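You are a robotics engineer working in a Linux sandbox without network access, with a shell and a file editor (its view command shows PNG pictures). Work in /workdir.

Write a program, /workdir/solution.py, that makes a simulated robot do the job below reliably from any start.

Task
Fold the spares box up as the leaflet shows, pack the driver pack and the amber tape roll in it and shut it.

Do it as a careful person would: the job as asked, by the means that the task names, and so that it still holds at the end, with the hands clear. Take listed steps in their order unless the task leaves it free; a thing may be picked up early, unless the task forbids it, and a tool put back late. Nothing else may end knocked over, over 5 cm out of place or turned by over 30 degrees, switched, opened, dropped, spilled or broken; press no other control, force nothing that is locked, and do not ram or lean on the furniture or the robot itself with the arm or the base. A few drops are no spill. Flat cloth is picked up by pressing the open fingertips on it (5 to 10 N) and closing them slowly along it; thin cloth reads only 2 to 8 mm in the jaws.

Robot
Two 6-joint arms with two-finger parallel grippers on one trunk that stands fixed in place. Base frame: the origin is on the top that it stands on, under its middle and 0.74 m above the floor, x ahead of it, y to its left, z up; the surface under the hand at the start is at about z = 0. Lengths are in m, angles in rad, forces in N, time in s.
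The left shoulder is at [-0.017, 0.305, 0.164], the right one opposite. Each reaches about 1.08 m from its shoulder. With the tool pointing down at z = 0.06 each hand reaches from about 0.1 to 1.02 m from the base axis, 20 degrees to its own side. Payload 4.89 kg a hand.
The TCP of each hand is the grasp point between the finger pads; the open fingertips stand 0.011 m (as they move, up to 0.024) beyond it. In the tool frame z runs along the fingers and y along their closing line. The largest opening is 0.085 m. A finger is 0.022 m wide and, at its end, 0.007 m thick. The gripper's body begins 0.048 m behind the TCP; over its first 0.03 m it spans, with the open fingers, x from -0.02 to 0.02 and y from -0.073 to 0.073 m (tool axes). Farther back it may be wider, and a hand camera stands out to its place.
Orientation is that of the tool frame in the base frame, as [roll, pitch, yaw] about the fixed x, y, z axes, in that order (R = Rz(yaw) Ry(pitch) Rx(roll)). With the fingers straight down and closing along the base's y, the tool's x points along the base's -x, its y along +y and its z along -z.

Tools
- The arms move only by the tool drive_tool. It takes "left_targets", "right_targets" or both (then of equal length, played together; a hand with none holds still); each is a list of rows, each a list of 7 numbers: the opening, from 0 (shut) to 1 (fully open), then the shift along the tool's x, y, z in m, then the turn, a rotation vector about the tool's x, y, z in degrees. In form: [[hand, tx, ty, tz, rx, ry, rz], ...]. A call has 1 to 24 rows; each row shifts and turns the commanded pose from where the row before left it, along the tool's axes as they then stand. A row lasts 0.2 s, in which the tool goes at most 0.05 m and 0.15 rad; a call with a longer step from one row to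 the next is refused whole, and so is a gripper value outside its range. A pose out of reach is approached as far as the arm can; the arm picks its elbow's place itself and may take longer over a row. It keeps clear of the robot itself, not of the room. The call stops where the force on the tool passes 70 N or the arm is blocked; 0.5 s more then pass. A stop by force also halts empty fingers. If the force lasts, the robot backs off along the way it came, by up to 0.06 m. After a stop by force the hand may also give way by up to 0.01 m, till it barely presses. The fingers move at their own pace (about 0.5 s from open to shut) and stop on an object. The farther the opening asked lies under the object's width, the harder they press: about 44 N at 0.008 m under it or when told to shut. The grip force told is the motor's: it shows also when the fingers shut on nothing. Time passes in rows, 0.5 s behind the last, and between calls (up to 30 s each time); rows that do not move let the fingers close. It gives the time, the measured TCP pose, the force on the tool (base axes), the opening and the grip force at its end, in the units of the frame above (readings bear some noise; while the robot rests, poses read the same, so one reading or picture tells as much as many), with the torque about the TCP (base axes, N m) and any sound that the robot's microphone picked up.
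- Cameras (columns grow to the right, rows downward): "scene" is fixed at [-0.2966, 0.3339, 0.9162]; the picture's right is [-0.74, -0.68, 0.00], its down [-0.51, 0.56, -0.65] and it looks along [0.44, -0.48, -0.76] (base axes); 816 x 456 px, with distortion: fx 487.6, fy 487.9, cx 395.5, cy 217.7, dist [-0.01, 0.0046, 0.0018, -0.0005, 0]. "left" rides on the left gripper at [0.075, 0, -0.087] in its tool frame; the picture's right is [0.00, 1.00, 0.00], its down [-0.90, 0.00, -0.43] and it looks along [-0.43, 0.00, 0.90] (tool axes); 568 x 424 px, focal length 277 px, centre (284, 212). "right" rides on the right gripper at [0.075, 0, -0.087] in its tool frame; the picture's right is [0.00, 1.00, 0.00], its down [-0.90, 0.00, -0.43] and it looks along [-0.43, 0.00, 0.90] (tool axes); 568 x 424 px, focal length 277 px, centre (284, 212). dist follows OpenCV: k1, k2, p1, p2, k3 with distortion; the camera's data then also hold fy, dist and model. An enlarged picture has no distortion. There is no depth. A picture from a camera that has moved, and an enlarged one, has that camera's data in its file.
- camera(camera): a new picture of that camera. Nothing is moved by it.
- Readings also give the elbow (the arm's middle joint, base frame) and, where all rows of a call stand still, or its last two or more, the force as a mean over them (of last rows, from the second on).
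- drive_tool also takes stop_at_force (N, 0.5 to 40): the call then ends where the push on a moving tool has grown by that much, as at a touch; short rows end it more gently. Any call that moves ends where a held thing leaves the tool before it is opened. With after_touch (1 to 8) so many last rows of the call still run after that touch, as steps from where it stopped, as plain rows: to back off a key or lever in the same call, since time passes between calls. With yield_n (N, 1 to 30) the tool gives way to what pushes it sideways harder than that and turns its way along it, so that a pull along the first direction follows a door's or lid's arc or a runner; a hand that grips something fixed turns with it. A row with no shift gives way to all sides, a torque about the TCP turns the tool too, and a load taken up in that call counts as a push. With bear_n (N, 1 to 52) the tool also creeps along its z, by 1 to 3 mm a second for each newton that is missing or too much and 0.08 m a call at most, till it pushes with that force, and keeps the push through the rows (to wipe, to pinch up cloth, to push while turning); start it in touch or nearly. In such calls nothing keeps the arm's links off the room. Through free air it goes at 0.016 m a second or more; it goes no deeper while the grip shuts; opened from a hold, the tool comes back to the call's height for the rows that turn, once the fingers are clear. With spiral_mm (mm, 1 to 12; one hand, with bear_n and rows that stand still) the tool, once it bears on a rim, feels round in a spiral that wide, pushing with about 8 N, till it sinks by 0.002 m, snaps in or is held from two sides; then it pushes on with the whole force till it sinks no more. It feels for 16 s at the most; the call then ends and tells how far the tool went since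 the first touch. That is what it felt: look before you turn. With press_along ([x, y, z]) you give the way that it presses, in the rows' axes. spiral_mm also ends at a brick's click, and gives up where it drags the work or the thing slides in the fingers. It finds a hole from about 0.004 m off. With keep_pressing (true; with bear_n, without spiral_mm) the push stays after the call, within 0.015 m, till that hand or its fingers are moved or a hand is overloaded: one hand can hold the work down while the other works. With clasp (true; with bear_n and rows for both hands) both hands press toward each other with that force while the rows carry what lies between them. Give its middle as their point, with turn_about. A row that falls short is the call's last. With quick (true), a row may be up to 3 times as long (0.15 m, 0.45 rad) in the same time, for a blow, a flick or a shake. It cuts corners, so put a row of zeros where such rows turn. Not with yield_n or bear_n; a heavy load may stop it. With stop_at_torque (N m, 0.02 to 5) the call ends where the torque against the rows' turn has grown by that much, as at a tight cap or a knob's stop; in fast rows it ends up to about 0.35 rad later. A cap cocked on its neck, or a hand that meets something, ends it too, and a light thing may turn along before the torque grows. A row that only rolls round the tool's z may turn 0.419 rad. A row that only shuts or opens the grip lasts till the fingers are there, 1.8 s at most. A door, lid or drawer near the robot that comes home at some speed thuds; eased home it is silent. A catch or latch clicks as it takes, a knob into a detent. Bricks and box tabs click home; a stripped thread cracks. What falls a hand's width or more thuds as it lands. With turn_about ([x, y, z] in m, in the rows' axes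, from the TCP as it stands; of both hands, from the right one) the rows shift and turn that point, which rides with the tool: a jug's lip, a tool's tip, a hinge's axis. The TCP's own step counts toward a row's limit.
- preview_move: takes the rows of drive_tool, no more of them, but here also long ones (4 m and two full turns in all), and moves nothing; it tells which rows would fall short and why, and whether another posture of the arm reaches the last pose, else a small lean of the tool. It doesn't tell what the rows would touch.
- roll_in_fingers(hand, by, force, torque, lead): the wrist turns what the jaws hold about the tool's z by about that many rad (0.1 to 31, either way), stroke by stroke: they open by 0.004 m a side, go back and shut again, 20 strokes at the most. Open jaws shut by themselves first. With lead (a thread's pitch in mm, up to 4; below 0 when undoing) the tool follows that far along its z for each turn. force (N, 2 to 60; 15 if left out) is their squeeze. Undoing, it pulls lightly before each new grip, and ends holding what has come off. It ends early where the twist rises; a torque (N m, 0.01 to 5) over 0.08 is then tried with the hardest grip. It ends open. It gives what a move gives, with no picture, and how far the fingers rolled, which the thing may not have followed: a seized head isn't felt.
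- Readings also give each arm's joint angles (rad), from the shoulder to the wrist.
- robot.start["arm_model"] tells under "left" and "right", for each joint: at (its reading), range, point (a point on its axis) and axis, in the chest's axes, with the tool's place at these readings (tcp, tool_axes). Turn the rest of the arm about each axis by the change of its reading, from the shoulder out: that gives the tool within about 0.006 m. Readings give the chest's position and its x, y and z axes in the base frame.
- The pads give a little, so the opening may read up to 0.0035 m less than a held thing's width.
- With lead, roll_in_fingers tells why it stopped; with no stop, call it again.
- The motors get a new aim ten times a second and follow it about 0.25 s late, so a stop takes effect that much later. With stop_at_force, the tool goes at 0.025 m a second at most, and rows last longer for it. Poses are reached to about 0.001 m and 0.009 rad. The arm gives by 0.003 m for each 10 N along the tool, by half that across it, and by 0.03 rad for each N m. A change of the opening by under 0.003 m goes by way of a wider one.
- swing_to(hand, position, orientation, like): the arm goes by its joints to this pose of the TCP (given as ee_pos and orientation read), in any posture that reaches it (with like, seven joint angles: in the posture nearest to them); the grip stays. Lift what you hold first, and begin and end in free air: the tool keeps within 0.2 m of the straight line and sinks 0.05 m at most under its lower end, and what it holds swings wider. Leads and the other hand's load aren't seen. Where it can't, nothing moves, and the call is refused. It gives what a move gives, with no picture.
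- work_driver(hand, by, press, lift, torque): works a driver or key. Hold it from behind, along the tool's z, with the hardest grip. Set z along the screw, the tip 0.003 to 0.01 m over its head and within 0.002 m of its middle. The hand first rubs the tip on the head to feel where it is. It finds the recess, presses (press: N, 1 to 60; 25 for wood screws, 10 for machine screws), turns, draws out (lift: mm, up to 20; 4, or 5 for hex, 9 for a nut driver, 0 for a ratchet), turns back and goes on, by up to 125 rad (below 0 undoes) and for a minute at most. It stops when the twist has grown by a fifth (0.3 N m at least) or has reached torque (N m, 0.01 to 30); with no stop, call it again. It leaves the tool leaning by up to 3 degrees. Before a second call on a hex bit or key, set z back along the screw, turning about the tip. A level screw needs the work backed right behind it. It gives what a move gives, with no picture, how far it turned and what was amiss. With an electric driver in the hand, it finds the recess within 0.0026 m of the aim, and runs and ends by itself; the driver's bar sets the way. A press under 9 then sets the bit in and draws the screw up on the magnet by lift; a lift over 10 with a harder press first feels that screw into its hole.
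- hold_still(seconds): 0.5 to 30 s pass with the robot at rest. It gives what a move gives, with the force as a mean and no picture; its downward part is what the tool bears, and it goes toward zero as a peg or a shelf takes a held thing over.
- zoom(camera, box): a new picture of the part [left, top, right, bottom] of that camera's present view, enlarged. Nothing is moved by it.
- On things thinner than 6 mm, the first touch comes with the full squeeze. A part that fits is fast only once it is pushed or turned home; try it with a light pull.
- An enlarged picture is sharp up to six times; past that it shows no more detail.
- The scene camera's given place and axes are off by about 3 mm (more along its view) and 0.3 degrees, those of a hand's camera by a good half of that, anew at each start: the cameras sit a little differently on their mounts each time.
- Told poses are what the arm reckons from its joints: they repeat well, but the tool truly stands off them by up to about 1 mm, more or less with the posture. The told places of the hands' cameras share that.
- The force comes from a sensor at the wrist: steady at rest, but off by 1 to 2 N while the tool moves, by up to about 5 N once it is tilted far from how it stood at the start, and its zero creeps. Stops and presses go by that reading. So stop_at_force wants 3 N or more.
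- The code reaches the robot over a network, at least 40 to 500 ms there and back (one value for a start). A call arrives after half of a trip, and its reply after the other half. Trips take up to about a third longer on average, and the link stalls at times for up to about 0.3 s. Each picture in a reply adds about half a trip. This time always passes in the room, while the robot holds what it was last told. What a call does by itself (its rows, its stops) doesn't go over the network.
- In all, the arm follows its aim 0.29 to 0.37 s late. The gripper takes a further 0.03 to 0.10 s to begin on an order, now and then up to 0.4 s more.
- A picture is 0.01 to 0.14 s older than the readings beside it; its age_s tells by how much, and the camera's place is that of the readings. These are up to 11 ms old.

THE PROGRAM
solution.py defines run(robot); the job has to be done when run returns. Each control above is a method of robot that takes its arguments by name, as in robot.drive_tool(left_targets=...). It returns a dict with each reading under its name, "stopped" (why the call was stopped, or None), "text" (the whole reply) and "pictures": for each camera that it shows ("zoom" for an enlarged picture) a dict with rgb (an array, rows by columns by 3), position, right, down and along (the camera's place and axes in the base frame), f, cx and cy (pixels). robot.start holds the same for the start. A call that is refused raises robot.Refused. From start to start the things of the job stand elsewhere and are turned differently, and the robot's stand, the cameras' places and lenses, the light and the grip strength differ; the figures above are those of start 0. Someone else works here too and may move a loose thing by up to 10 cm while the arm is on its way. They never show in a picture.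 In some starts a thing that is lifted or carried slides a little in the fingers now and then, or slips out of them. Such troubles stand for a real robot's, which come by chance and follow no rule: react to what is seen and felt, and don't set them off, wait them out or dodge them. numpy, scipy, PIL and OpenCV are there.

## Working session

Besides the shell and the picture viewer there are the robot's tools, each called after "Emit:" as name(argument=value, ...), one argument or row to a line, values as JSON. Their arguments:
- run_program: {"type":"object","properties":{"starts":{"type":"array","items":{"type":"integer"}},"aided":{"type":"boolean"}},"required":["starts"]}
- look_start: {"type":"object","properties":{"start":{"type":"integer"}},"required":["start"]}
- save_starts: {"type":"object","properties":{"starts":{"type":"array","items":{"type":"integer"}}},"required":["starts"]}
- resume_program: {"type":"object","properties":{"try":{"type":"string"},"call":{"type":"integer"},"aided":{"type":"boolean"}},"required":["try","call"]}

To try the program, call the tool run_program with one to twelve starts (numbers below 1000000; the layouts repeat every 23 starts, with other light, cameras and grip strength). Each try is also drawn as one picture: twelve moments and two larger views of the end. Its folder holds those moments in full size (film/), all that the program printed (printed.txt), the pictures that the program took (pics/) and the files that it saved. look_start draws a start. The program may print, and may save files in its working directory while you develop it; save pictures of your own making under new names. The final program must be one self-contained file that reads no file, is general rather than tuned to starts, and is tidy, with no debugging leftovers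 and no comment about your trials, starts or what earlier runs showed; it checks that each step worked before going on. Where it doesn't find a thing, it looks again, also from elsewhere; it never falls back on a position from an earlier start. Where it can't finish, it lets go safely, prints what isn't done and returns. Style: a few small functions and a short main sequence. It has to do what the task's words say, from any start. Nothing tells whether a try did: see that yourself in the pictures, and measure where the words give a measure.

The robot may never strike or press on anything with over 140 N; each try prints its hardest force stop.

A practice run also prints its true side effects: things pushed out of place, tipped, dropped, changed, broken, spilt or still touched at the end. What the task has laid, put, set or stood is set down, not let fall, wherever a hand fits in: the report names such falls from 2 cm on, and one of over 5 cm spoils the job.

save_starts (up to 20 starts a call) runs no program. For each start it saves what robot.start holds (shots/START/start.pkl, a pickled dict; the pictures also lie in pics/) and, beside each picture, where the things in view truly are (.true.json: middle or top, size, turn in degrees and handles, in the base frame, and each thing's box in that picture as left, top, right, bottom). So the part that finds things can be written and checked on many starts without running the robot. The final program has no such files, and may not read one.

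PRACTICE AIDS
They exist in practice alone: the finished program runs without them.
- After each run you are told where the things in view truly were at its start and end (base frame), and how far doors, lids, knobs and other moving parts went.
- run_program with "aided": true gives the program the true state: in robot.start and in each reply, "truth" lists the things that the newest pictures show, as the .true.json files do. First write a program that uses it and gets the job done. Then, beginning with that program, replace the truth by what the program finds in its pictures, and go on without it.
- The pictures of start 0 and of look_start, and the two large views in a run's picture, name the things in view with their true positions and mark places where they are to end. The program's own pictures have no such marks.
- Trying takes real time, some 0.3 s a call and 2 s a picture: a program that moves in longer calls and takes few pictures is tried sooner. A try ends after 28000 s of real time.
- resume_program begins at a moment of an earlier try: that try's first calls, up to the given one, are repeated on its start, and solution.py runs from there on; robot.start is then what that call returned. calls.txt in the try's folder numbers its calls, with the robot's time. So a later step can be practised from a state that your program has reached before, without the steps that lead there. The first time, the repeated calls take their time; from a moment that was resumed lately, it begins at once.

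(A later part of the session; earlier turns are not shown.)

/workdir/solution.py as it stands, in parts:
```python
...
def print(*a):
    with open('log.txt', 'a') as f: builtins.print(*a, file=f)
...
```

```bash
cd /workdir && cat src/e_strokes.py
```

```text
# ---------------------------------------------------------------- strokes
# A stroke is a list of legs (poses in the blank's frame, metres a row); a leg without poses is a
# pause in seconds. BREAK parts its phases, SKIM lifts the next leg just off the table as it is felt,
# WARY gives the next leg up at a touch, FEEL sets the push on the blank's front edge by the force
# sensor, and EASY makes sure that nothing is jammed. Each function lists the ways to do its job,
# for the planner to choose from.

HOVER, WALL_TOP, FRONT_FACE = 0.085, 0.0539, -0.0832
BREAK, SKIM, WARY, FEEL, EASY = (([], 0.5) for _ in range(5))
GENTLY = 0.0016     # metres a row where the fingers meet something hard


def phases(stroke):
    return [list(legs) for is_break, legs in itertools.groupby(stroke, lambda leg: leg is BREAK) if not is_break]


def touch_pose(point, R, push, gap=0.0):
    """The pose that puts the fingertips' foremost corner or edge along `push` at the point."""
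    ahead = R.T @ push
    ahead = np.where(abs(ahead) > 0.05, np.sign(ahead), 0)
    corner = [ahead[0] * FINGER_WIDE / 2, ahead[1] * (gap / 2 + FINGER_THICK), tip_depth(gap)]
    return np.asarray(point) - R @ corner, R, gap


def tip_pose(point, R, gap=0.0):
    """The pose that has the point between the fingertips."""
    return np.asarray(point) - tip_depth(gap) * R[:, 2], R, gap


def above(pose, height=HOVER):
    return shifted(pose, max(height + tip_depth(pose[2]) - pose[0][2], 0) * Z)


def arc(crease, way, radius, degrees):
    return crease + radius * (np.cos(np.radians(degrees)) * way + np.sin(np.radians(degrees)) * Z)


def sprung(degrees):
    """About where a crease comes to rest after it was folded this far."""
    return max(0.6 * (degrees - 15), 0)


def press_stroke(pose, depth):
    """Stands the shut fingers on the card and bears on it; then lets go."""
    near, clear = shifted(pose, 0.01 * Z), shifted(pose, 0.01 * Z - 0.08 * pose[1][:, 2])
    return [([clear, near], 0.04), ([shifted(pose, -depth * Z)], GENTLY), BREAK, ([near], 0.004), ([clear], 0.04)]


def hold_strokes(spots, *shapes, depth=0.01, height=CARD, leans=(22,)):
    """Ways to hold the blank down at one of these spots, clear of the panels in these shapes."""
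    raised = np.concatenate([box_spheres((0, 0, 0), folds, 0.009) for folds in shapes])
    slants = [(0, 0), *itertools.product(leans, range(0, 360, 45))]
    for (x, y), (lean, toward), yaw in itertools.product(spots, slants, range(0, 360, 90)):
        stroke = press_stroke(touch_pose([x, y, height], down(toward + yaw, lean, toward), -Z), depth)
        if gaps(hand_spheres(fine_steps(stroke[0][0][:1] + stroke[1][0], 0.02, 1)[:-1]), raised).min() > 0.005:
            yield stroke


def pry_legs(crease, way, length, R, upto, push=0.007):
    """Pushes on a flat panel's edge and takes it up by friction, so that it stays off the table."""
    at = lambda point: touch_pose(point - 0.003 * Z, R, -way)
    outside = at(crease + (length + 0.006) * way)
    rise = [at(arc(crease, way, length - push, a)) for a in np.linspace(0, upto, 1 + upto // 9)]
    return [([above(outside), shifted(outside, 0.007 * Z)], 0.04), ([outside], 0.001), SKIM, ([outside] + rise[:1] * 3, GENTLY),
            (rise[1:], 0.004), ([at(crease + (length + 0.006) * way + 0.8 * length * Z)], 0.012)]


def carry_legs(crease, way, length, R, upto):
    """Gets under the edge of a panel that stands off the table and takes it over to `upto`."""
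    def at(a):
        face = CARD / 2 * (np.sin(np.radians(a)) * way - np.cos(np.radians(a)) * Z)
        tip = arc(crease, way, length - 0.002, a) - 0.01 * Z if a < 90 else arc(crease, way, length - 0.012, a)
        return touch_pose(np.maximum(tip + face, [-1, -1, 0.003]), R, -way)

    outside = touch_pose(crease + (length + 0.006) * way + 0.0015 * Z, R, -way)
    over = [at(a) for a in np.linspace(np.degrees(0.012 / length), upto, 2 + int(upto / 13))]
    back = [shifted(at(a), 0.004 * way) for a in np.linspace(upto - 20, sprung(upto) - 8, 4)]
    return [([outside], 0.03), (over + over[-1:], 0.01), (back + [above(shifted(back[-1], 0.008 * way))], 0.03)]


def fold_strokes(name, folds, upto, pause):
    """Ways to overbend a side wall, a wing or the flap."""
    _, crease, way, outline = PANELS[name]
    length = ((outline - crease) @ way).max()
    for along, flip in itertools.product((-0.02, 0.02), (0, 180)):
        R, at = down(np.degrees(np.arctan2(way[1], way[0])) + flip), crease + along * abs(np.cross(way, Z))
        catch, over, back = carry_legs(at, way, length, R, upto)
        begin = pry_legs(at, way, length, R, 55) if folds.get(name, 0) < 15 else [([above(catch[0][0])], 0.04)]
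        yield begin + [catch, over, ([], pause), back]


def ear_strokes(name, folds, upto, pause):
    """Ways to overbend an ear, pushing low and far out so that its wall stays up, and to set that square again."""
    _, crease, way, _ = PANELS[name]
    corners = np.array([[x * 0.011, y * 0.012, z] for x in (-1, 1) for y in (-1, 1) for z in (-0.006, -0.022)])
    for yaw in range(0, 360, 45):
        R, path = down(yaw), []
        for a in [-18, *np.linspace(5, upto, 12), upto - 35, sprung(upto) + 10, sprung(upto) - 20]:
            frame, shift = panel_frame(name, {**folds, name: a})
            outward = -frame[:, 2]
            spot = frame @ (crease * [0.945, 1, 1] + 0.044 * way - CARD / 2 * Z) + shift
            ahead, level = -corners @ R.T @ outward, outward * [1, 1, 0]
            along = np.average(corners @ R.T @ frame @ way, weights=np.exp(ahead / 0.002))
            path.append(tip_pose(spot + ahead.max() * level / (level @ level) - along * frame @ way, R))
        inward = -np.sign(crease[0]) * X
        beside, square = (touch_pose(0.8 * crease * Y + 0.04 * Z - out * inward, R, inward) for out in (0.115, 0.0885))
        yield [([above(path[0]), path[0]], 0.04), (path[1:-3], 0.016), ([], pause),
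               (path[-3:] + [above(path[-1]), above(beside), beside], 0.04), ([square, square], 0.012), ([beside, above(beside)], 0.04)]


def on_inner(front, rim, inner, radius, yaw, lean=0, gap=0.0):
    """The pose with the inward finger on the inner wall's back, this far from its crease.
    With gap None the other finger is at the front wall."""
    frame, shift = panel_frame("inner", {"front": front, "rim": rim, "inner": inner})
    tilt = turn(X, lean)
    profile = np.array([[0, 0, 0], [0, FINGER_THICK, 0], [0, 0.0125, 0.007]]) @ tilt.T
    pad = frame @ (PANELS["inner"][1] - radius * Y - CARD / 2 * Z) + shift - profile[np.argmax(profile @ frame[:, 2])]
    gap = (pad[1] - FRONT_FACE + 0.002) / tilt[1, 1] if gap is None else gap
    return tip_pose(pad - gap / 2 * tilt[:, 1], down(yaw, lean, -90), gap)


def hook_strokes():
    """Ways to raise the front wall, straddle the lower of its two top creases and kink that one."""
    crease, length = PANELS["front"][1], 0.1058
    for yaw, sideways in itertools.product((0, 180), (90, 270)):
        def astride(front, lean, gap, past=0.01):
            R = down(yaw, lean, 90)
            return tip_pose(folded("rim", {"front": front}, PANELS["rim"][1]) + past * R[:, 2], R, gap)

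        over = [astride(30, -25, 0.06, -0.075), astride(25, -25, 0.06, -0.03), astride(65, -20, 0.04, -0.02),
                astride(68, -20, 0.025)]
        kink = [astride(front, lean, 0.011) for front, lean in [(68, -20), (60, -5), (50, 10)]]
        bend = [astride(front, lean, 0.011, -0.015) for front, lean in [(45, 10), (25, 20), (12, 32)]]
        back = [astride(20, -5, 0.03, past) for past in (-0.015, -0.075)]
        pry = pry_legs(crease, -Y, length, down(sideways), 78, 0.0045)
        # A first small lift leaves the edge off the table, so that the finger then reaches past it.
        nudge = [shifted(pry[3][0][-1], 0.011 * Z - out * Y) for out in (0, 0.01)]
        pry[4:4] = [(nudge, 0.003), *pry[1:4], FEEL]
        yield pry + [(over, 0.02), (kink, 0.008), (bend, 0.01), ([], 8), (back, 0.02)]


def tuck_strokes(folds):
    """Ways to roll the inner wall over, pinch it to the front wall, rake its tabs to their slots and press them home."""
    lever = 0.022 if folds.get("rim", 0) + folds.get("inner", 0) > 85 else 0.033
    for yaw in (0, 180):
        R = down(yaw)
        jaw = lambda gap: tip_pose([0, FRONT_FACE + gap / 2, 0.007], R, gap)
        raise_up = [on_inner(*at, 0.036, yaw, 30, 0.055) for at in [(5, 40, 0), (25, 50, 3), (45, 55, 5), (65, 58, 5), (85, 62, 5)]]
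        roll = [on_inner(90, rim, inner, lever, yaw, lean, None) for rim, inner, lean in
                [(80, 6, 30), (90, 10, 30), (92, 25, 30), (92, 40, 26), (90, 55, 18), (90, 65, 8)]]
        shut, loose = shifted(jaw(0.01), 0, 0.0), shifted(jaw(0.01), 0, 0.03)
        rim = tip_pose([0, -0.0795, WALL_TOP], R)
        yield [([shifted(raise_up[0], 0.05 * Z)] + raise_up, 0.012), *[([p], 0.008) for p in roll], EASY,
               ([jaw(gap) for gap in np.linspace(0.034, 0.01, 6)] + [shut, shut], 0.005),
               ([shifted(shut, (up * Z - out * Y) / 1000) for out, up in [(3, 4), (8, 4), (8, 0), (1, 0), (1, -4), (1, 1)]], GENTLY),
               ([loose, loose, above(loose, 0.07), above(shut, 0.07), above(shut, 0.07), shifted(rim, 0.008 * Z)], 0.03),
               ([shifted(rim, -0.014 * Z)] * 2, GENTLY),
               ([shifted(rim, 0.004 * Z)], 0.004), ([above(rim)], 0.04)]


def loosen_strokes():
    """Ways to lift the lid by a wing, so that the back wall's crease gives before the lid's."""
    for side, yaw, lean in itertools.product((1, -1), (90, 270), (0, 20)):
        def at(back, gap):
            frame, shift = panel_frame("back", {"back": back})
            p, R, _ = tip_pose([side * 0.0818, 0.225, 0.02], down(yaw, lean, 90))
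            return frame @ p + shift, frame @ R, gap
        yield [([above(at(0, 0.028)), at(0, 0.028)], 0.04), ([at(a, 0.0) for a in (0, *range(0, 43, 6))], 0.03),
               ([at(42, 0.028), shifted(at(42, 0.028), 0.04 * Z)], 0.03)]


def lid_strokes():
    """Ways for the hand at the back to raise the back wall and push the lid down, in stages."""
    R = down(90, 25, 90)
    behind = lambda y, z, lean: touch_pose([0, y, z], down(90, lean, 90), -Y)

    def push(*angles):
        frames = [panel_frame("lid", {"back": 89, "lid": a}) for a in angles]
        return [touch_pose(frame @ (PANELS["lid"][1] + (0.07 if a < 62 else 0.048) * Y - CARD / 2 * Z) + shift, R,
                           -Y if a < 62 else Y - Z) for a, (frame, shift) in zip(angles, frames)]

    for lean in (0, -15):
        rise = [behind(y - 0.0004 * lean, z, lean) for y, z in
                [(0.315 - 0.0006 * lean, 0.006), (0.281, 0.004), (0.278, 0.017), (0.27, 0.043), (0.255, 0.075)]]
        rise += [behind(*at) for at in [(0.238, 0.104, lean / 2), (0.2, 0.135, 0), (0.15, 0.15, 5), (0.115, 0.13, 25), (0.0835, 0.122, 25)]]
        yield [([above(rise[0], 0.13), rise[0]], 0.04), (rise, 0.01), (push(10, 20, 30, 40, 50, 58), 0.01), EASY, BREAK,
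               (push(65), 0.003), BREAK, (push(73, 82), 0.003), BREAK, ([above(push(82)[0], 0.12)], 0.02)]


def guide_strokes():
    """Ways for the hand at the front to hold the tray, steer the flap in and press the lid home."""
    R, upright = down(-90, 22, -90), down(-90, 8, -90)
    on_wall = shifted(tip_pose([0, FRONT_FACE, WALL_TOP], R), 0.004 * R[:, 0])
    guide = lambda *spots: [touch_pose([0, y, z], upright, Y) for y, z in spots]
    on_lid = lambda *heights: [touch_pose([0, -0.053, WALL_TOP + z], R, -Z) for z in heights]
    yield press_stroke(on_wall, 0.009)[:-2] + [
        ([shifted(on_wall, 0.01 * Z - 0.005 * Y)], 0.004), (guide((-0.11, 0.085)), 0.012), BREAK,
        (guide((-0.088, 0.085), (-0.078, 0.078), (-0.07, 0.07), (-0.07, 0.06)), 0.005), BREAK,
        (guide((-0.09, 0.062), (-0.09, 0.115)) + on_lid(0.06, 0.035), 0.01), (on_lid(0.002), 0.004), ([], 10), BREAK,
        (on_lid(0.012), GENTLY), (on_lid(0.07), 0.02)]


def handle_strokes(folds):
    """Ways to pinch an upright wall, to slide the box by it."""
    walls = [([side * 0.0863, y, 0.025], 90) for side, name in ((-1, "side-"), (1, "side+"))
             if 70 < folds.get(name, 0) < 110 for y in (-0.04, 0.04)]
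    if folds.get("inner", 0) > 80:
        walls.append(([0, -0.0783, 0.025], 0))
    for (spot, yaw), flip, lean in itertools.product(walls, (0, 180), (0, 25, -25)):
        shut = tip_pose(spot, down(yaw + flip, lean, yaw))
        loose = shifted(shut, 0, 0.04)
        if lean * spot[1] <= 0:
            yield [([above(loose), loose], 0.04), ([shut, shifted(shut, 0.001 * Z)], 0.01), BREAK,
                   ([shut, loose, above(loose)], 0.04)]


def grip_strokes(width, lean):
    """Ways to reach for a low thing across its y axis, take it, set it down and let it go."""
    for yaw, sign in itertools.product((0, 180), (1, -1) if lean else [1]):
        firm = tip_pose([0, 0, 0.004 + FINGER_WIDE / 2 * np.sin(np.radians(lean))], down(yaw, sign * lean, yaw), width)
        wide, shut, loose = (shifted(firm, 0, gap) for gap in (min(width + 0.03, FULL_OPEN), 0.0, width + 0.012))
        yield [([above(wide, 0.11), shifted(wide, 0.022 * Z)], 0.03), WARY, ([wide], 0.004), BREAK,
               ([shut, shut, above(shut, 0.075)], 0.02), BREAK,
               ([above(shut, 0.05), shifted(shut, 0.014 * Z)], 0.02), ([shifted(shut, 0.002 * Z)], GENTLY), BREAK,
               ([shifted(loose, 0.002 * Z)] * 2 + [above(loose, 0.11)], 0.03)]
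```

```bash
cd /workdir && cat src/f_plan.py
```

```text
# ---------------------------------------------------------------- planning

# step -> (how far its panel is overbent, where it then rests, seconds that it is held to set, the least that will do)
BENDS = {"side": (149, 85, 28, 77), "front ear": (143, 82, 12, 55), "back ear": (155, 90, 12, 60),
         "wing": (162, 93, 12, 90), "flap": (134, 68, 0.5, 50)}
STAGES = [["side-", "side+"], ["front ear-", "front ear+", "back ear-", "back ear+"], ["hook"], ["tuck"],
          ["wing-", "wing+", "flap"], ["loosen"], [PACK, ROLL], ["shut"]]
ROOMY, SNUG, TIGHT = 0.024, 0.017, 0.012
WORK_RADIUS = 0.66


def in_base(box, poses):
    spin = turn(Z, box[2])
    return [(spin @ p + [box[0], box[1], 0.0], spin @ R, gap) for p, R, gap in poses]


def moved(box, spheres):
    return np.c_[place(box, spheres[:, :3]), spheres[:, 3]]


def after(step, folds):
    """The shape that a step is to leave."""
    if step.rstrip("+-") in BENDS:
        return {**folds, step: BENDS[step.rstrip("+-")][1]}
    return {**folds, **{"hook": {"front": 25, "rim": 55, "inner": 2}, "tuck": LOCKED, "loosen": {"back": 10},
                        "shut": SHUT}.get(step, {})}


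def steps_left(rig):
    """Stage by stage, the steps that the box still needs, by its measured folds and the clicks of its tabs."""
    at = lambda *names: sum(rig.folds.get(name, 0) for name in names)
    done = {step: at(step) > BENDS[step.rstrip("+-")][3] for step in CREASES if step.rstrip("+-") in BENDS}
    for mark in "-+":
        done["side" + mark] |= done["front ear" + mark] or done["back ear" + mark]
    for step in ("wing-", "wing+", "flap", "loosen"):
        done[step] = done.get(step) or at("back") > 3 or rig.packed
    done["tuck"] = rig.clicks >= 2 and at("front") > 78
    done["hook"] = at("front") > 12 and at("rim", "inner") > 28
    done.update({name: name in rig.packed for name in BERTHS})
    done["shut"] = at("back") > 80 and at("back", "lid") > 173
    stages = [[step for step in stage if not done[step]] for stage in STAGES]
    return [stage for stage in stages if stage]


def ways_to(step, folds):
    """The strokes for the working hand and those for the helping hand."""
    kind, side = step.rstrip("+-"), 1 if step.endswith("+") else -1
    if kind == "shut":
        return list(lid_strokes()), list(guide_strokes())
    if kind in ("hook", "tuck", "loosen"):
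        strokes = {"hook": hook_strokes(), "tuck": tuck_strokes(folds), "loosen": loosen_strokes()}[kind]
        spots = [(0, -0.01)] if kind == "loosen" else [(0, 0.045), (0, 0.115)]
        return list(strokes), list(hold_strokes(spots, folds, depth=0.013))
    upto = BENDS[kind][0] + 4 * (folds.get(step, 0) > 50)
    end = -1 if kind == "front ear" else 1
    spots = {"side": [(-side * 0.05, -0.025), (-side * 0.05, 0.025)], "flap": [(0, 0.175), (0, 0.2)],
             "wing": [(-side * 0.045, 0.18), (-side * 0.045, 0.25)]}.get(kind, [(-side * 0.03, -end * 0.04), (0, -end * 0.115)])
    strokes = (ear_strokes if "ear" in kind else fold_strokes)(step, folds, upto, BENDS[kind][2])
    return list(strokes), list(hold_strokes(spots, folds, {**folds, step: upto}))


class Choice:
    """Strokes to choose from, with their key poses stacked for checking them all at once."""

    def __init__(self, strokes):
        self.strokes = strokes
        keys = [key_poses(stroke) for stroke in strokes]
        count = max(map(len, keys), default=0)
        keys = [poses + poses[-1:] * (count - len(poses)) for poses in keys]
        self.places, self.axes = (np.array([[pose[i] for pose in poses] for poses in keys]) for i in (0, 1))
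        self.gap = max((pose[2] for poses in keys for pose in poses), default=0.0)

    def check(self, hand, box, room, card=()):
        """Of the strokes in reach: their numbers, first joint angles, spheres and clearance, also of card that swings up."""
        q = joints_for(hand, place(box, self.places), turn(Z, box[2]) @ self.axes)
        usable = np.flatnonzero(abs(q[..., 5] - q[:, :1, 5]).max(1) < np.pi)
        spheres = arm_spheres(hand, q[usable], self.gap)
        clear = np.minimum(room.arm_gaps(spheres), gaps(spheres[..., SHOULDER_LINKS, :], card))
        return usable, q[usable, 0], spheres, clear.min(-1)


def key_poses(stroke):
    """The first pose of a stroke and those others that differ enough to be checked each."""
    poses = [pose for leg, _ in stroke for pose in leg]
    ends = np.array([np.r_[p, p - TOOL * R[:, 2]] for p, R, _ in poses])
    apart, keys = cdist(ends, ends), [0]
    while apart[keys].min(0).max() > 0.035:
        keys.append(apart[keys].min(0).argmax())
    return [poses[i] for i in keys]


def pair_up(rig, box, works, helps, swept, enough=None):
    """The clearest pairing of a working and a helping stroke: (clearance, working hand, its stroke, the other's).
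    With `enough`, the first one that is so clear."""
    best, best_score, card = (-1.0, None, None, None), -1.0, moved(box, swept[swept[:, 2] > 0.07])
    for hand in HANDS:
        numbers, starts, spheres, clear = works.check(hand, box, rig.room, card)
        if not (clear >= (enough or TIGHT)).any():
            continue
        mates, mate_starts, mate_spheres, mate_clear = helps.check(other(hand), box, rig.room, card)
        mate_effort = abs(mate_starts - rig.joints(other(hand))).sum(1)
        for i in np.flatnonzero(clear >= (enough or TIGHT)):
            cost = 0.0012 * (mate_effort + abs(starts[i] - rig.joints(hand)).sum())
            limit = np.minimum(mate_clear, min(clear[i], ROOMY))
            hopeful = np.flatnonzero((limit >= (enough or TIGHT)) & (limit - cost > best_score))
            for pose in spheres[i, ::-1]:
                limit[hopeful] = np.minimum(limit[hopeful], gaps(mate_spheres[hopeful], pose).min(-1))
                hopeful = hopeful[limit[hopeful] >= (enough or TIGHT)]
            for j in hopeful:
                if limit[j] - cost[j] > best_score:
                    best, best_score = (limit[j], hand, works.strokes[numbers[i]], helps.strokes[mates[j]]), limit[j] - cost[j]
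            if enough and best[1]:
                return best
    return best


def rehearsal():
    """For each step: the strokes of both hands and the card that stands or sweeps above the table."""
    folds, steps = {}, {}
    for stage in (stage for stage in STAGES if PACK not in stage):
        for step in stage:
            shape = folds
            for sibling in stage:
                shape = shape if sibling == step else after(sibling, shape)
            moving = {"hook": "front", "tuck": "front", "loosen": "back", "shut": "back"}.get(step, step)
            swept = [box_spheres((0, 0, 0), {**shape, moving: a}, 0.03, 0.003) for a in (10, 28, 45, 68, 90)]
            steps[step] = (*map(Choice, ways_to(step, shape)), np.concatenate(swept))
        folds = after(step, shape)
    return steps


STEPS = rehearsal()


def card_room(rig, box, card):
    """How clear the card's spheres are of the room, the robot's feet and the table's edge, with the box here."""
    card = moved(box, card)
    return min(on_map(rig.room.to_edge, box) - 0.05, gaps(card[card[:, 2] > CARD], FEET), rig.room.gaps(card),
               WORK_RADIUS - np.hypot(card[:, 0], card[:, 1]).max())


def step_fits(rig, box, step, enough):
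    """Whether the step can be done with the box here, with so much clearance."""
    if step in BERTHS:
        return solo(rig, list(grip_strokes(SIZES[step][1], 0)), [berth(box, step)])[0] > enough
    works, helps, swept = STEPS[step]
    pressed = PANELS["lid" if step.rstrip("+-") in ("wing", "flap") else "floor"][3]
    return (on_map(rig.room.to_edge, place(box, pressed)).min() > enough - TIGHT and card_room(rig, box, swept) > enough - 0.006
            and pair_up(rig, box, works, helps, swept, enough)[1] is not None)


def steps_that_fit(rig, box, stages, enough):
    """How many of the steps to come can be done with the box here."""
    count = 0
    for stage in stages:
        fit = sum(step_fits(rig, box, step, enough) for step in stage)
        count += fit
        if fit < len(stage):
            break
    return count


def slides(rig, stages, turning, margin):
    """Ways (lists of places) along which the box could slide, those to the most useful places first."""
    card, weight = box_spheres((0, 0, 0), rig.folds, 0.02, 0), np.array([1, 1, 0.003])
    room_at = lambda box: min(card_room(rig, box, card), margin)
    between = lambda a, b: np.linspace(a, b, 2 + int(np.linalg.norm((b - a) * weight) / 0.02))[1:]
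    places, rooms, ways = rig.box[None], [room_at(rig.box)], [[rig.box]]
    for count in range(3000 if turning else 900):
        wish = rig.random.uniform([0.03, -0.3, rig.box[2] - 90 * turning], [0.42, 0.3, rig.box[2] + 90 * turning])
        if len(places) < count / 8:
            wish = rig.random.choice(places) + rig.random.normal(size=3) * [0.01, 0.01, 3 * turning]
        apart = np.linalg.norm((places - wish) * weight, axis=1)
        near = apart.argmin()
        new = places[near] + (wish - places[near]) * min(0.02 / apart[near], 1)
        if (room := room_at(new)) >= rooms[near]:
            places, rooms, ways = np.vstack([places, new]), rooms + [room], ways + [ways[near] + [new]]
    effort = np.linalg.norm((places - rig.box) * weight, axis=1)
    for enough in (ROOMY, SNUG):
        found = []
        for i in np.argsort(effort * rig.random.uniform(0.02, 1, len(places)))[1:]:
            count = steps_that_fit(rig, places[i], stages, enough)
            found += [(count - 5 * effort[i], i)] if count else []
            if len(found) == 100:
                break
        for _, i in sorted(found, reverse=True):
            corners = shortened(ways[i], lambda a, b: all(room_at(box) == margin for box in between(a, b)))
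            yield np.concatenate([corners[:1], *map(between, corners, corners[1:])])


def solo(rig, strokes, way):
    """The hand and stroke that stay clearest with the box at each place of the way: (clearance, hand, stroke)."""
    choice, options = Choice(strokes), [(-9.0, -1.0, None, None)]
    for hand in HANDS if strokes else ():
        clear, joints = np.full((len(way), len(strokes)), -1.0), np.zeros((len(way), len(strokes), 6))
        mate = arm_spheres(other(hand), joints_for(other(hand), *ASIDE[other(hand)][:2]), 0.0)
        for row, angles, box in zip(clear, joints, way):
            usable, q, spheres, room = choice.check(hand, box, rig.room)
            row[usable], angles[usable] = np.minimum(room, gaps(spheres, mate).min(-1) - BODY_MARGIN), q
        clear = np.where(abs(np.diff(joints[..., 5], axis=0)).max(0, initial=0) < 2, clear.min(0), -1.0)
        score = np.minimum(clear, 0.04) - 0.002 * abs(joints[0] - rig.joints(hand)).sum(1)
        options.append((score.max(), clear[score.argmax()], hand, strokes[score.argmax()]))
    return max(options, key=lambda option: option[0])[1:]


def viewpoints(hand):
    """Poses to look from: places, axes, joint angles and the arm's spheres."""
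    grid = np.array(list(itertools.product(np.arange(0.08, 0.5, 0.06), np.arange(-0.72, 0.35, 0.07), (0.25, 0.36), range(0, 360, 45))))
    places, axes = grid[:, :3] * MIRROR[hand], np.array([down(yaw) for yaw in grid[:, 3]])
    q = joints_for(hand, places, axes)
    usable = ~np.isnan(q).any(1)
    return places[usable], axes[usable], q[usable], arm_spheres(hand, q[usable], 0.0)


VIEWPOINTS = {hand: viewpoints(hand) for hand in HANDS}


def watch_poses(rig, points, whim=0.0):
    """For both hands, poses that together show the points from near by; `whim` mixes chance in."""
    sides = []
    for hand in HANDS:
        places, axes, q, spheres = VIEWPOINTS[hand]
        eyes = places + axes @ CAMERA_PLACE
        rays = (points - eyes[:, None]) @ axes @ CAMERA_AXES.T
        u, v = rays[..., 0] / rays[..., 2], rays[..., 1] / rays[..., 2]
        sight = ((abs(u) < 0.92) & (abs(v) < 0.68) & ~behind_fingers(u, v + 0.05, 0.0)) / np.linalg.norm(rays, axis=-1) ** 0.5
        cost = 0.02 * abs(q - rig.joints(hand)).max(1) + whim * rig.random.random(len(q))
        best = np.argsort(cost - sight.mean(1) + 9 * (rig.room.arm_gaps(spheres) < 0.03))[:250]
        best = best[rig.room.arm_gaps(spheres[best]) >= 0.03]
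        free = [~screened(eyes[i], points, np.r_[FEET, spheres[i, TRUNK_LINKS]]) for i in best]
        sides.append((best, sight[best] * free, cost[best]))
    (lefts, a, cost_a), (rights, b, cost_b) = sides
    score = (np.maximum(a[:, None], b) + 0.3 * np.minimum(a[:, None], b)).mean(-1) - cost_a[:, None] - cost_b
    for i, j in zip(*np.unravel_index(np.argsort(-score, axis=None), score.shape)):
        picks = dict(zip(HANDS, (lefts[i], rights[j])))
        if gaps(*(VIEWPOINTS[hand][3][k] for hand, k in picks.items())) > 0.04:
            return {hand: (VIEWPOINTS[hand][0][k], VIEWPOINTS[hand][1][k], 0.0) for hand, k in picks.items()}
    return ASIDE
```

```bash
cd /workdir && cat src/g_job.py
```

```text
# ---------------------------------------------------------------- looking

SURVEY = [((0.38, -0.25), 60), ((0.38, -0.15), 120), ((0.38, -0.25), -30), ((0.22, -0.2), -90), ((0.2, -0.15), 180)]


def look_round(rig):
    """Views from high over the table. Poses that take an elbow out wait till the walls have been seen."""
    views = []
    for hand in HANDS:
        rig.drive(hand, [above(rig.aim[hand], LEAFLET_TOP[1] + 0.03)], 0.008)
        rig.drive(hand, [shifted(above(rig.aim[hand], 0.41), 0, 0.0)])
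    for spot, yaw in SURVEY:
        poses = {hand: (np.r_[spot, 0.45] * MIRROR[hand], down(yaw * MIRROR[hand][1]), 0.0) for hand in HANDS}
        rig.gather({hand: pose for hand, pose in poses.items()
                    if rig.room.gaps(arm_spheres(hand, joints_for(hand, *pose[:2]), 0.0)[5:]) > 0.02})
        views += snap(rig)
        if len(views) >= 4:
            rig.room.walls = [side * (table_end(views, side * Y, 0.48) or 1.0) for side in (-1, 1)]
    return views


def survey(rig):
    """Finds the blank, the table's extent and what else stands on it."""
    views, room = look_round(rig), rig.room
    rig.box = find_blank(views, {})
    for view in views:
        view.layers["other card"][ndimage.binary_dilation(view.silhouette(box_solids(rig.box, {}))[::2, ::2], iterations=5)] = -1
    room.leaflet = find(views, "leaflet")
    for view in views:
        view.hide_leaflet(room.leaflet)
    behind, ahead = table_end(views, -X, 0.03) or 0.07, table_end(views, X, 0.03) or FARTHEST_AHEAD
    x, y = MAP[..., 0], MAP[..., 1]
    room.to_edge = np.minimum.reduce([x + behind, ahead - x, y - room.walls[0], room.walls[1] - y])
    clutter = ndimage.binary_opening(seen_at(views, "other card", MAP + CLUTTER_TOP / 2 * Z) > 0.3, np.ones((15, 15)))
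    clutter[0, 0] = True
    room.to_clutter = CELL * (ndimage.distance_transform_edt(~clutter) - ndimage.distance_transform_edt(clutter))
    views += look(rig)
    calibrate(rig, views)
    for name in SIZES:
        locate(rig, name, views)
    bare = seen_at(views, "grey", MAP) > 0
    for spot in [*box_spheres(rig.box, {}, 0.04, 0), *rig.items.values()]:
        bare |= np.hypot(x - spot[0], y - spot[1]) < 0.055
    room.bare_around = CELL * ndimage.distance_transform_edt(bare & (room.to_edge > 0))


def watch(rig, points, whim):
    """Views of the points from both hands, or else from where the hands have got to."""
    for more in (0, 0.3, 0.6):
        with contextlib.suppress(Failed):
            rig.gather(watch_poses(rig, points, whim + more))
            break
    return snap(rig)


def look(rig, rival=None, whim=0.0):
    """Brings both cameras over the box and measures its place and its folds, which may also be like the rival ones.
    What doesn't match or is unexpected is seen from other sides too."""
    shapes, views = [rig.folds], []
    if rival not in (None, rig.folds):
        shapes += [rival, {name: (rival.get(name, 0) + rig.folds.get(name, 0)) / 2 for name in CREASES}]
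    for count in range(4):
        views += watch(rig, box_spheres(rig.box, rig.folds, 0.1, 0)[:, :3], whim + 0.3 * count)
        guesses = [rig.box] + [find_blank(views, shape) for shape in shapes[:2] if count]
        fits = [measure_box(views, guess, shapes + [{}] * (count > 1)) for guess in guesses]
        box, folds = max(fits, key=lambda fit: agreement(views, *fit))
        expected = all(abs(folds[name] - rig.folds.get(name, 0)) < 25 for name in folds)
        if agreement(views, box, folds) > 0.92 - 0.04 * count and (expected or count):
            rig.box, rig.folds = box, folds
            return views
    raise Failed("the box isn't seen in a shape that it can have")


def locate(rig, name, views):
    """Notes where a loose thing is; if these views don't show it, looks from elsewhere."""
    around = rig.items.get(name, rig.box)
    for count in range(8):
        if (pose := find(views, name)) is not None:
            rig.items[name] = pose
            return
        reach = np.linspace(-1, 1, 7) * (0.05 + 0.08 * count)
        views = watch(rig, place(around, lattice(reach, reach)), 0.3 * count)
    raise Failed(f"the {name} isn't found")


def follow(rig, views):
    """Notes things that aren't where they were; a packed one that lies badly has to be packed again."""
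    for name, known in rig.places().items():
        pose = find(views, name)
        if pose is None or name in rig.packed and lies_inside(rig.box, name, pose):
            continue
        if np.linalg.norm((pose - known)[:2]) > 0.03:
            rig.items[name] = pose
            rig.packed.discard(name)


# ---------------------------------------------------------------- the loose things

EDGE_PUSH, JAMMED, ARM_STIFFNESS = 10.5, 25.0, 3200.0     # N, N, N/m


def start_of(frame, stroke):
    return in_base(frame, stroke[0][0])[0]


def swept_by(frames, stroke):
    return hand_spheres([pose for frame in frames for pose in in_base(frame, key_poses(stroke))]).reshape(-1, 4)


def perform(rig, hand, frame, legs):
    unloaded = rig.force(hand)
    for previous, leg in zip([None] + legs, legs):
        poses, amount = leg
        lift = rig.measured(hand)[0][2] - rig.aim[hand][0][2] + 0.0003 if previous is SKIM else 0.0
        if poses:
            rig.drive(hand, [shifted(pose, lift * Z) for pose in in_base(frame, poses)], amount, wary=previous is WARY)
        else:
            rig.wait(amount)
        push, outward = rig.force(hand) - unloaded, heading(frame[2] - 90)
        if leg is FEEL:
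            frame = frame + outward * (push @ outward - EDGE_PUSH) / ARM_STIFFNESS
        if leg is EASY and (np.linalg.norm(push) > JAMMED or rig.opening(hand) > rig.aim[hand][2] + 0.015):
            raise Failed("the card is jammed")


def back_off(rig):
    """Lets go and lifts both hands clear of the work."""
    for hand in sorted(HANDS, key=lambda hand: -rig.aim[hand][0][2]):
        loose = (*rig.measured(hand), min(rig.opening(hand) + 0.012, FULL_OPEN))
        if loose[0][2] < 0.15:
            with contextlib.suppress(Failed):
                rig.drive(hand, [loose, above(loose, 0.14)], 0.012)


def plan_carry(rig, name, source, targets):
    """How to take a thing to the first target that allows it (hand, stroke, its frames at both ends), or None."""
    things = rig.obstacles(but=name)
    spins = np.arange(0, 180, 30) - source[2] if name == ROLL else [0]
    grips = list(zip((0, 90), SIZES[name][1::-1]))
    for (across, width), enough, target, lean in itertools.product(grips, (ROOMY, TIGHT), targets, (0, 15, 30)):
        options = []
        for spin, flip in itertools.product(spins, (0, 180)):
            ends = [np.add(source, [0, 0, across + spin]), np.add(target, [0, 0, across + flip])]
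            strokes = [stroke for stroke in grip_strokes(width, lean) if all(
                gaps(hand_spheres(in_base(end, phase[0][0])), things).min() > 0 for end, phase in zip(ends, phases(stroke)[::3]))]
            options.append((*solo(rig, strokes, ends), *ends))
        best = max(options, key=lambda option: min(option[0], 0.04))
        if best[0] >= enough:
            return best[1:]
    return None


def draw_out(rig, name):
    """Feels for the top of a thing that the jaws can't get round, and draws it into the open, or over if it stands up."""
    here, things = rig.items[name], np.r_[FEET, rig.obstacles(but=name)]
    spots = [here + reach * heading(a) for reach in (0.02, 0.04) for a in range(0, 360, 30)]
    around = np.array([thing_spheres(name, spot) for spot in spots])
    way = [here, spots[np.minimum(gaps(around, things), rig.room.gaps(around)).argmax()]]
    strokes = [stroke for stroke in hold_strokes([(0, 0)], {}, depth=0.003, height=SIZES[name][2], leans=(22, 45))
               if gaps(swept_by(way, stroke), things) > 0]
    clear, hand, stroke = solo(rig, strokes, way)
    if clear < TIGHT:
        raise Failed(f"the {name} can't be reached")
    rig.gather({hand: start_of(here, stroke)})
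    with contextlib.suppress(Failed):
        rig.drive(hand, in_base(here, stroke[1][0]), 0.004, wary=True)
    bearing = shifted(rig.aim[hand], -0.003 * Z)
    rig.drive(hand, [bearing, shifted(bearing, way[1] - here)], 0.005)
    back_off(rig)
    locate(rig, name, snap(rig, [hand]))


def line_up(rig, name, targets):
    """Brings an open hand over a thing, till it sees it there: like plan_carry, with the thing's place as last seen."""
    for _ in range(6):
        seen = rig.items[name]
        if not (plan := plan_carry(rig, name, seen, targets)):
            break
        hand, stroke, source, target = plan
        reach, _, lower, _ = phases(stroke)
        rig.gather({hand: start_of(source, reach)})
        if not rig.route(hand, start_of(target, lower), name):
            targets = [spot for spot in targets if np.linalg.norm((spot - target)[:2]) > 0.1] or targets
            continue
        locate(rig, name, snap(rig, [hand]))
        off = rig.items[name] - seen
        off[2] = wrap(2 * off[2]) / 2 if name == PACK else 0
        if np.linalg.norm(off * [1, 1, 0.001]) < 0.01 and np.allclose(rig.aim[hand][0], start_of(source, reach)[0], atol=0.003):
            return hand, stroke, source + off, target
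    return None


def carry(rig, name, targets):
    """Takes a thing to one of the targets and looks where it has ended; tells whether it was set down, not lost."""
    if not (plan := line_up(rig, name, targets)):
        draw_out(rig, name)
        return False
    hand, stroke, source, target = plan
    reach, take, lower, let_go = phases(stroke)
    perform(rig, hand, source, reach + take)
    misgripped = min(abs(rig.opening(hand) - width) for width in SIZES[name][:2]) > 0.008
    if misgripped or not rig.travel(hand, start_of(target, lower), load=name):
        target = source
    if rig.opening(hand) > 0.006:
        rig.items[name] = target
        perform(rig, hand, target, lower)
    if set_down := rig.opening(hand) > 0.006:
        perform(rig, hand, target, let_go)
    else:
        back_off(rig)
    locate(rig, name, snap(rig, [hand]))
    return set_down


def free_spots(rig, name, busy, appeal):
    """Places for a thing on the bare table, clear of the busy spheres; those of most appeal first."""
    spots = MAP[::4, ::4][rig.room.bare_around[::4, ::4] > 0.055]
    balls = np.c_[spots, np.full(len(spots), 0.045)][:, None]
    taken = np.r_[FEET, rig.obstacles(but=name), busy, box_spheres(rig.box, rig.folds, 0.04, 0)]
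    balls = balls[(np.minimum(rig.room.gaps(balls), gaps(balls, taken)) > 0.04) & (np.linalg.norm(spots, axis=1) < WORK_RADIUS + 0.05)]
    elbow_room = lambda ball: 3 * min(on_map(rig.room.bare_around, ball[0]), 0.11) + 2 * min(gaps(ball, FEET), 0.14)
    balls = sorted(balls, key=lambda ball: -appeal(ball) - elbow_room(ball))
    chosen = []
    for x, y, *_ in np.reshape(balls, (-1, 4)):
        if all(np.hypot(x - spot[0], y - spot[1]) > 0.05 for spot in chosen):
            chosen.append((x, y, rig.items[name][2]))
    return chosen[:40]


def clear_away(rig, busy):
    """Parks the loose things that lie within the busy spheres, well out to the side."""
    for name in list(rig.items) * 3:
        here = rig.items[name][:2]
        if gaps(np.array([[*here, 0.0, 0.045]]), busy) < 0.012:
            appeal = lambda ball: min(gaps(ball, busy), 0.15) + min(abs(ball[0, 1]), 0.45) - 0.4 * np.linalg.norm(ball[0, :2] - here)
            carry(rig, name, free_spots(rig, name, busy, appeal))


def pack(rig, name, choosy):
    """Sets a thing down in the open box, if need be by way of a place between; if choosy, also one that has fallen in."""
    targets = [berth(rig.box, name)]
    if choosy or not lies_inside(rig.box, name, rig.items[name]):
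        if not plan_carry(rig, name, rig.items[name], targets):
            spots = free_spots(rig, name, FEET, lambda ball: -np.linalg.norm(ball[0, :2] - rig.box[:2]))
            targets = [spot for spot in spots if plan_carry(rig, name, spot, targets)]
        if not (carry(rig, name, targets) and lies_inside(rig.box, name, rig.items[name])):
            return
    del rig.items[name]
    rig.packed.add(name)


# ---------------------------------------------------------------- the box

def confirm(rig):
    """Makes sure that the box still lies where it was seen."""
    box = fit_box(snap(rig), rig.box, rig.folds, sizes=(16, 8, 4, 2))[1]
    if np.linalg.norm((box - rig.box) * [1, 1, 0.002]) > 0.008:
        raise Failed("the box has moved")


def slide_box(rig, stages):
    """Slides the box to where both hands can work on it."""
    handles = list(handle_strokes(rig.folds))
    strokes = handles or list(hold_strokes([(0, 0.05), (0.05, 0), (-0.05, 0), (0, -0.05), (0, 0.2)], rig.folds, depth=0.009))
    for way in (way for margin in (TIGHT, 0.005) for way in slides(rig, stages, bool(handles), margin)):
        clear, hand, stroke = solo(rig, strokes, way)
        if clear > TIGHT:
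            break
    else:
        raise Failed("there is no room to fold the box")
    clear_away(rig, np.concatenate([swept_by(way, stroke)] + [box_spheres(box, rig.folds, 0.04, 0) for box in way[1:]]))
    rig.gather({hand: start_of(rig.box, stroke)})
    confirm(rig)
    take, let_go = phases(stroke)
    perform(rig, hand, way[0], take)
    rig.drive(hand, [in_base(box, take[-1][0])[-1] for box in way], 0.015 if handles else 0.005, 0.06)
    perform(rig, hand, way[-1], let_go)
    rig.box = way[-1]


def fold(rig, step):
    """One hand holds the box while the other folds."""
    _, hand, stroke, hold = pair_up(rig, rig.box, *map(Choice, ways_to(step, rig.folds)), STEPS[step][2])
    if hand is None:
        raise Failed("the hands have no room")
    helper = other(hand)
    clear_away(rig, swept_by([rig.box], stroke))
    rig.gather({hand: start_of(rig.box, stroke), helper: start_of(rig.box, hold)})
    confirm(rig)
    rig.folds = after(step, rig.folds)
    for helping, working in itertools.zip_longest(phases(hold), phases(stroke), fillvalue=[]):
        perform(rig, helper, rig.box, helping)
        perform(rig, hand, rig.box, working)


def attempt(rig, stages, tries):
    """Does the next step, or slides the box to where it can be done, and looks what has come of it."""
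    step = next((step for step in stages[0] if step_fits(rig, rig.box, step, TIGHT + 0.001)), None)
    job, before = step or "room for " + stages[0][0], rig.folds
    tries[job] += 1
    if tries[job] > (5 if step in STEPS else 9):
        raise Failed(f"'{job}' didn't work out")
    try:
        if step is None:
            slide_box(rig, stages)
        elif step in BERTHS:
            pack(rig, step, tries[job] < 6)
        else:
            fold(rig, step)
    except (Failed, rig.robot.Refused) as trouble:
        print(f"Looking again, as {trouble}.")
        back_off(rig)
    rival = after(job, before) if rig.folds == before else before
    follow(rig, look(rig, None if step == "tuck" and rig.clicks >= 2 else rival, 0.2 * (tries[job] > 1)))


def run(robot):
    rig, tries = Rig(robot), collections.Counter()
    try:
        survey(rig)
        while stages := steps_left(rig):
            attempt(rig, stages, tries)
    except (Failed, robot.Refused) as trouble:
        back_off(rig)
        print(f"Stopped, as {trouble}. Not done: {', '.join(sum(steps_left(rig), []))}.")
```

```bash
cd /workdir && cat src/*.py > solution.py && python - <<'E'
import ast,re,collections
src=open('solution.py').read()
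tree=ast.parse(src)
names=[]
for n in tree.body:
    if isinstance(n,(ast.FunctionDef,ast.ClassDef)):
        names.append(n.name)
        if isinstance(n,ast.ClassDef):
            names+= [m.name for m in n.body if isinstance(m,ast.FunctionDef)]
    elif isinstance(n,ast.Assign):
        for t in n.targets:
            names+=[x.id for x in ast.walk(t) if isinstance(x,ast.Name)]
for nm in names:
    c=len(re.findall(r'\b'+nm+r'\b',src))
    if c<2: print('unused',nm)
# unused locals
for f in ast.walk(tree):
    if isinstance(f,ast.FunctionDef):
        st={x.id for x in ast.walk(f) if isinstance(x,ast.Name) and isinstance(x.ctx,ast.Store)}|{a.arg for a in f.args.args}
        ld={x.id for x in ast.walk(f) if isinstance(x,ast.Name) and isinstance(x.ctx,ast.Load)}
        u=st-ld-{'_','self'}
        if u: print(f.name,u)
print(re.findall(r'.*(?:open\(|pickle|truth|print\(|imwrite|start \d).*',src))
print(max(len(l) for l in src.splitlines()), len(src.splitlines()))
E
time python -c "import solution"; md5sum solution.py
```

```text
unused run
['        print(f"Looking again, as {trouble}.")', '        print(f"Stopped, as {trouble}. Not done: {\', \'.join(sum(steps_left(rig), []))}.")']
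140 1560
9e0e3f471aea88068faeb8b1cd49c2cf  solution.py
real	0m1.044s
user	0m1.108s
sys	0m0.084s
```

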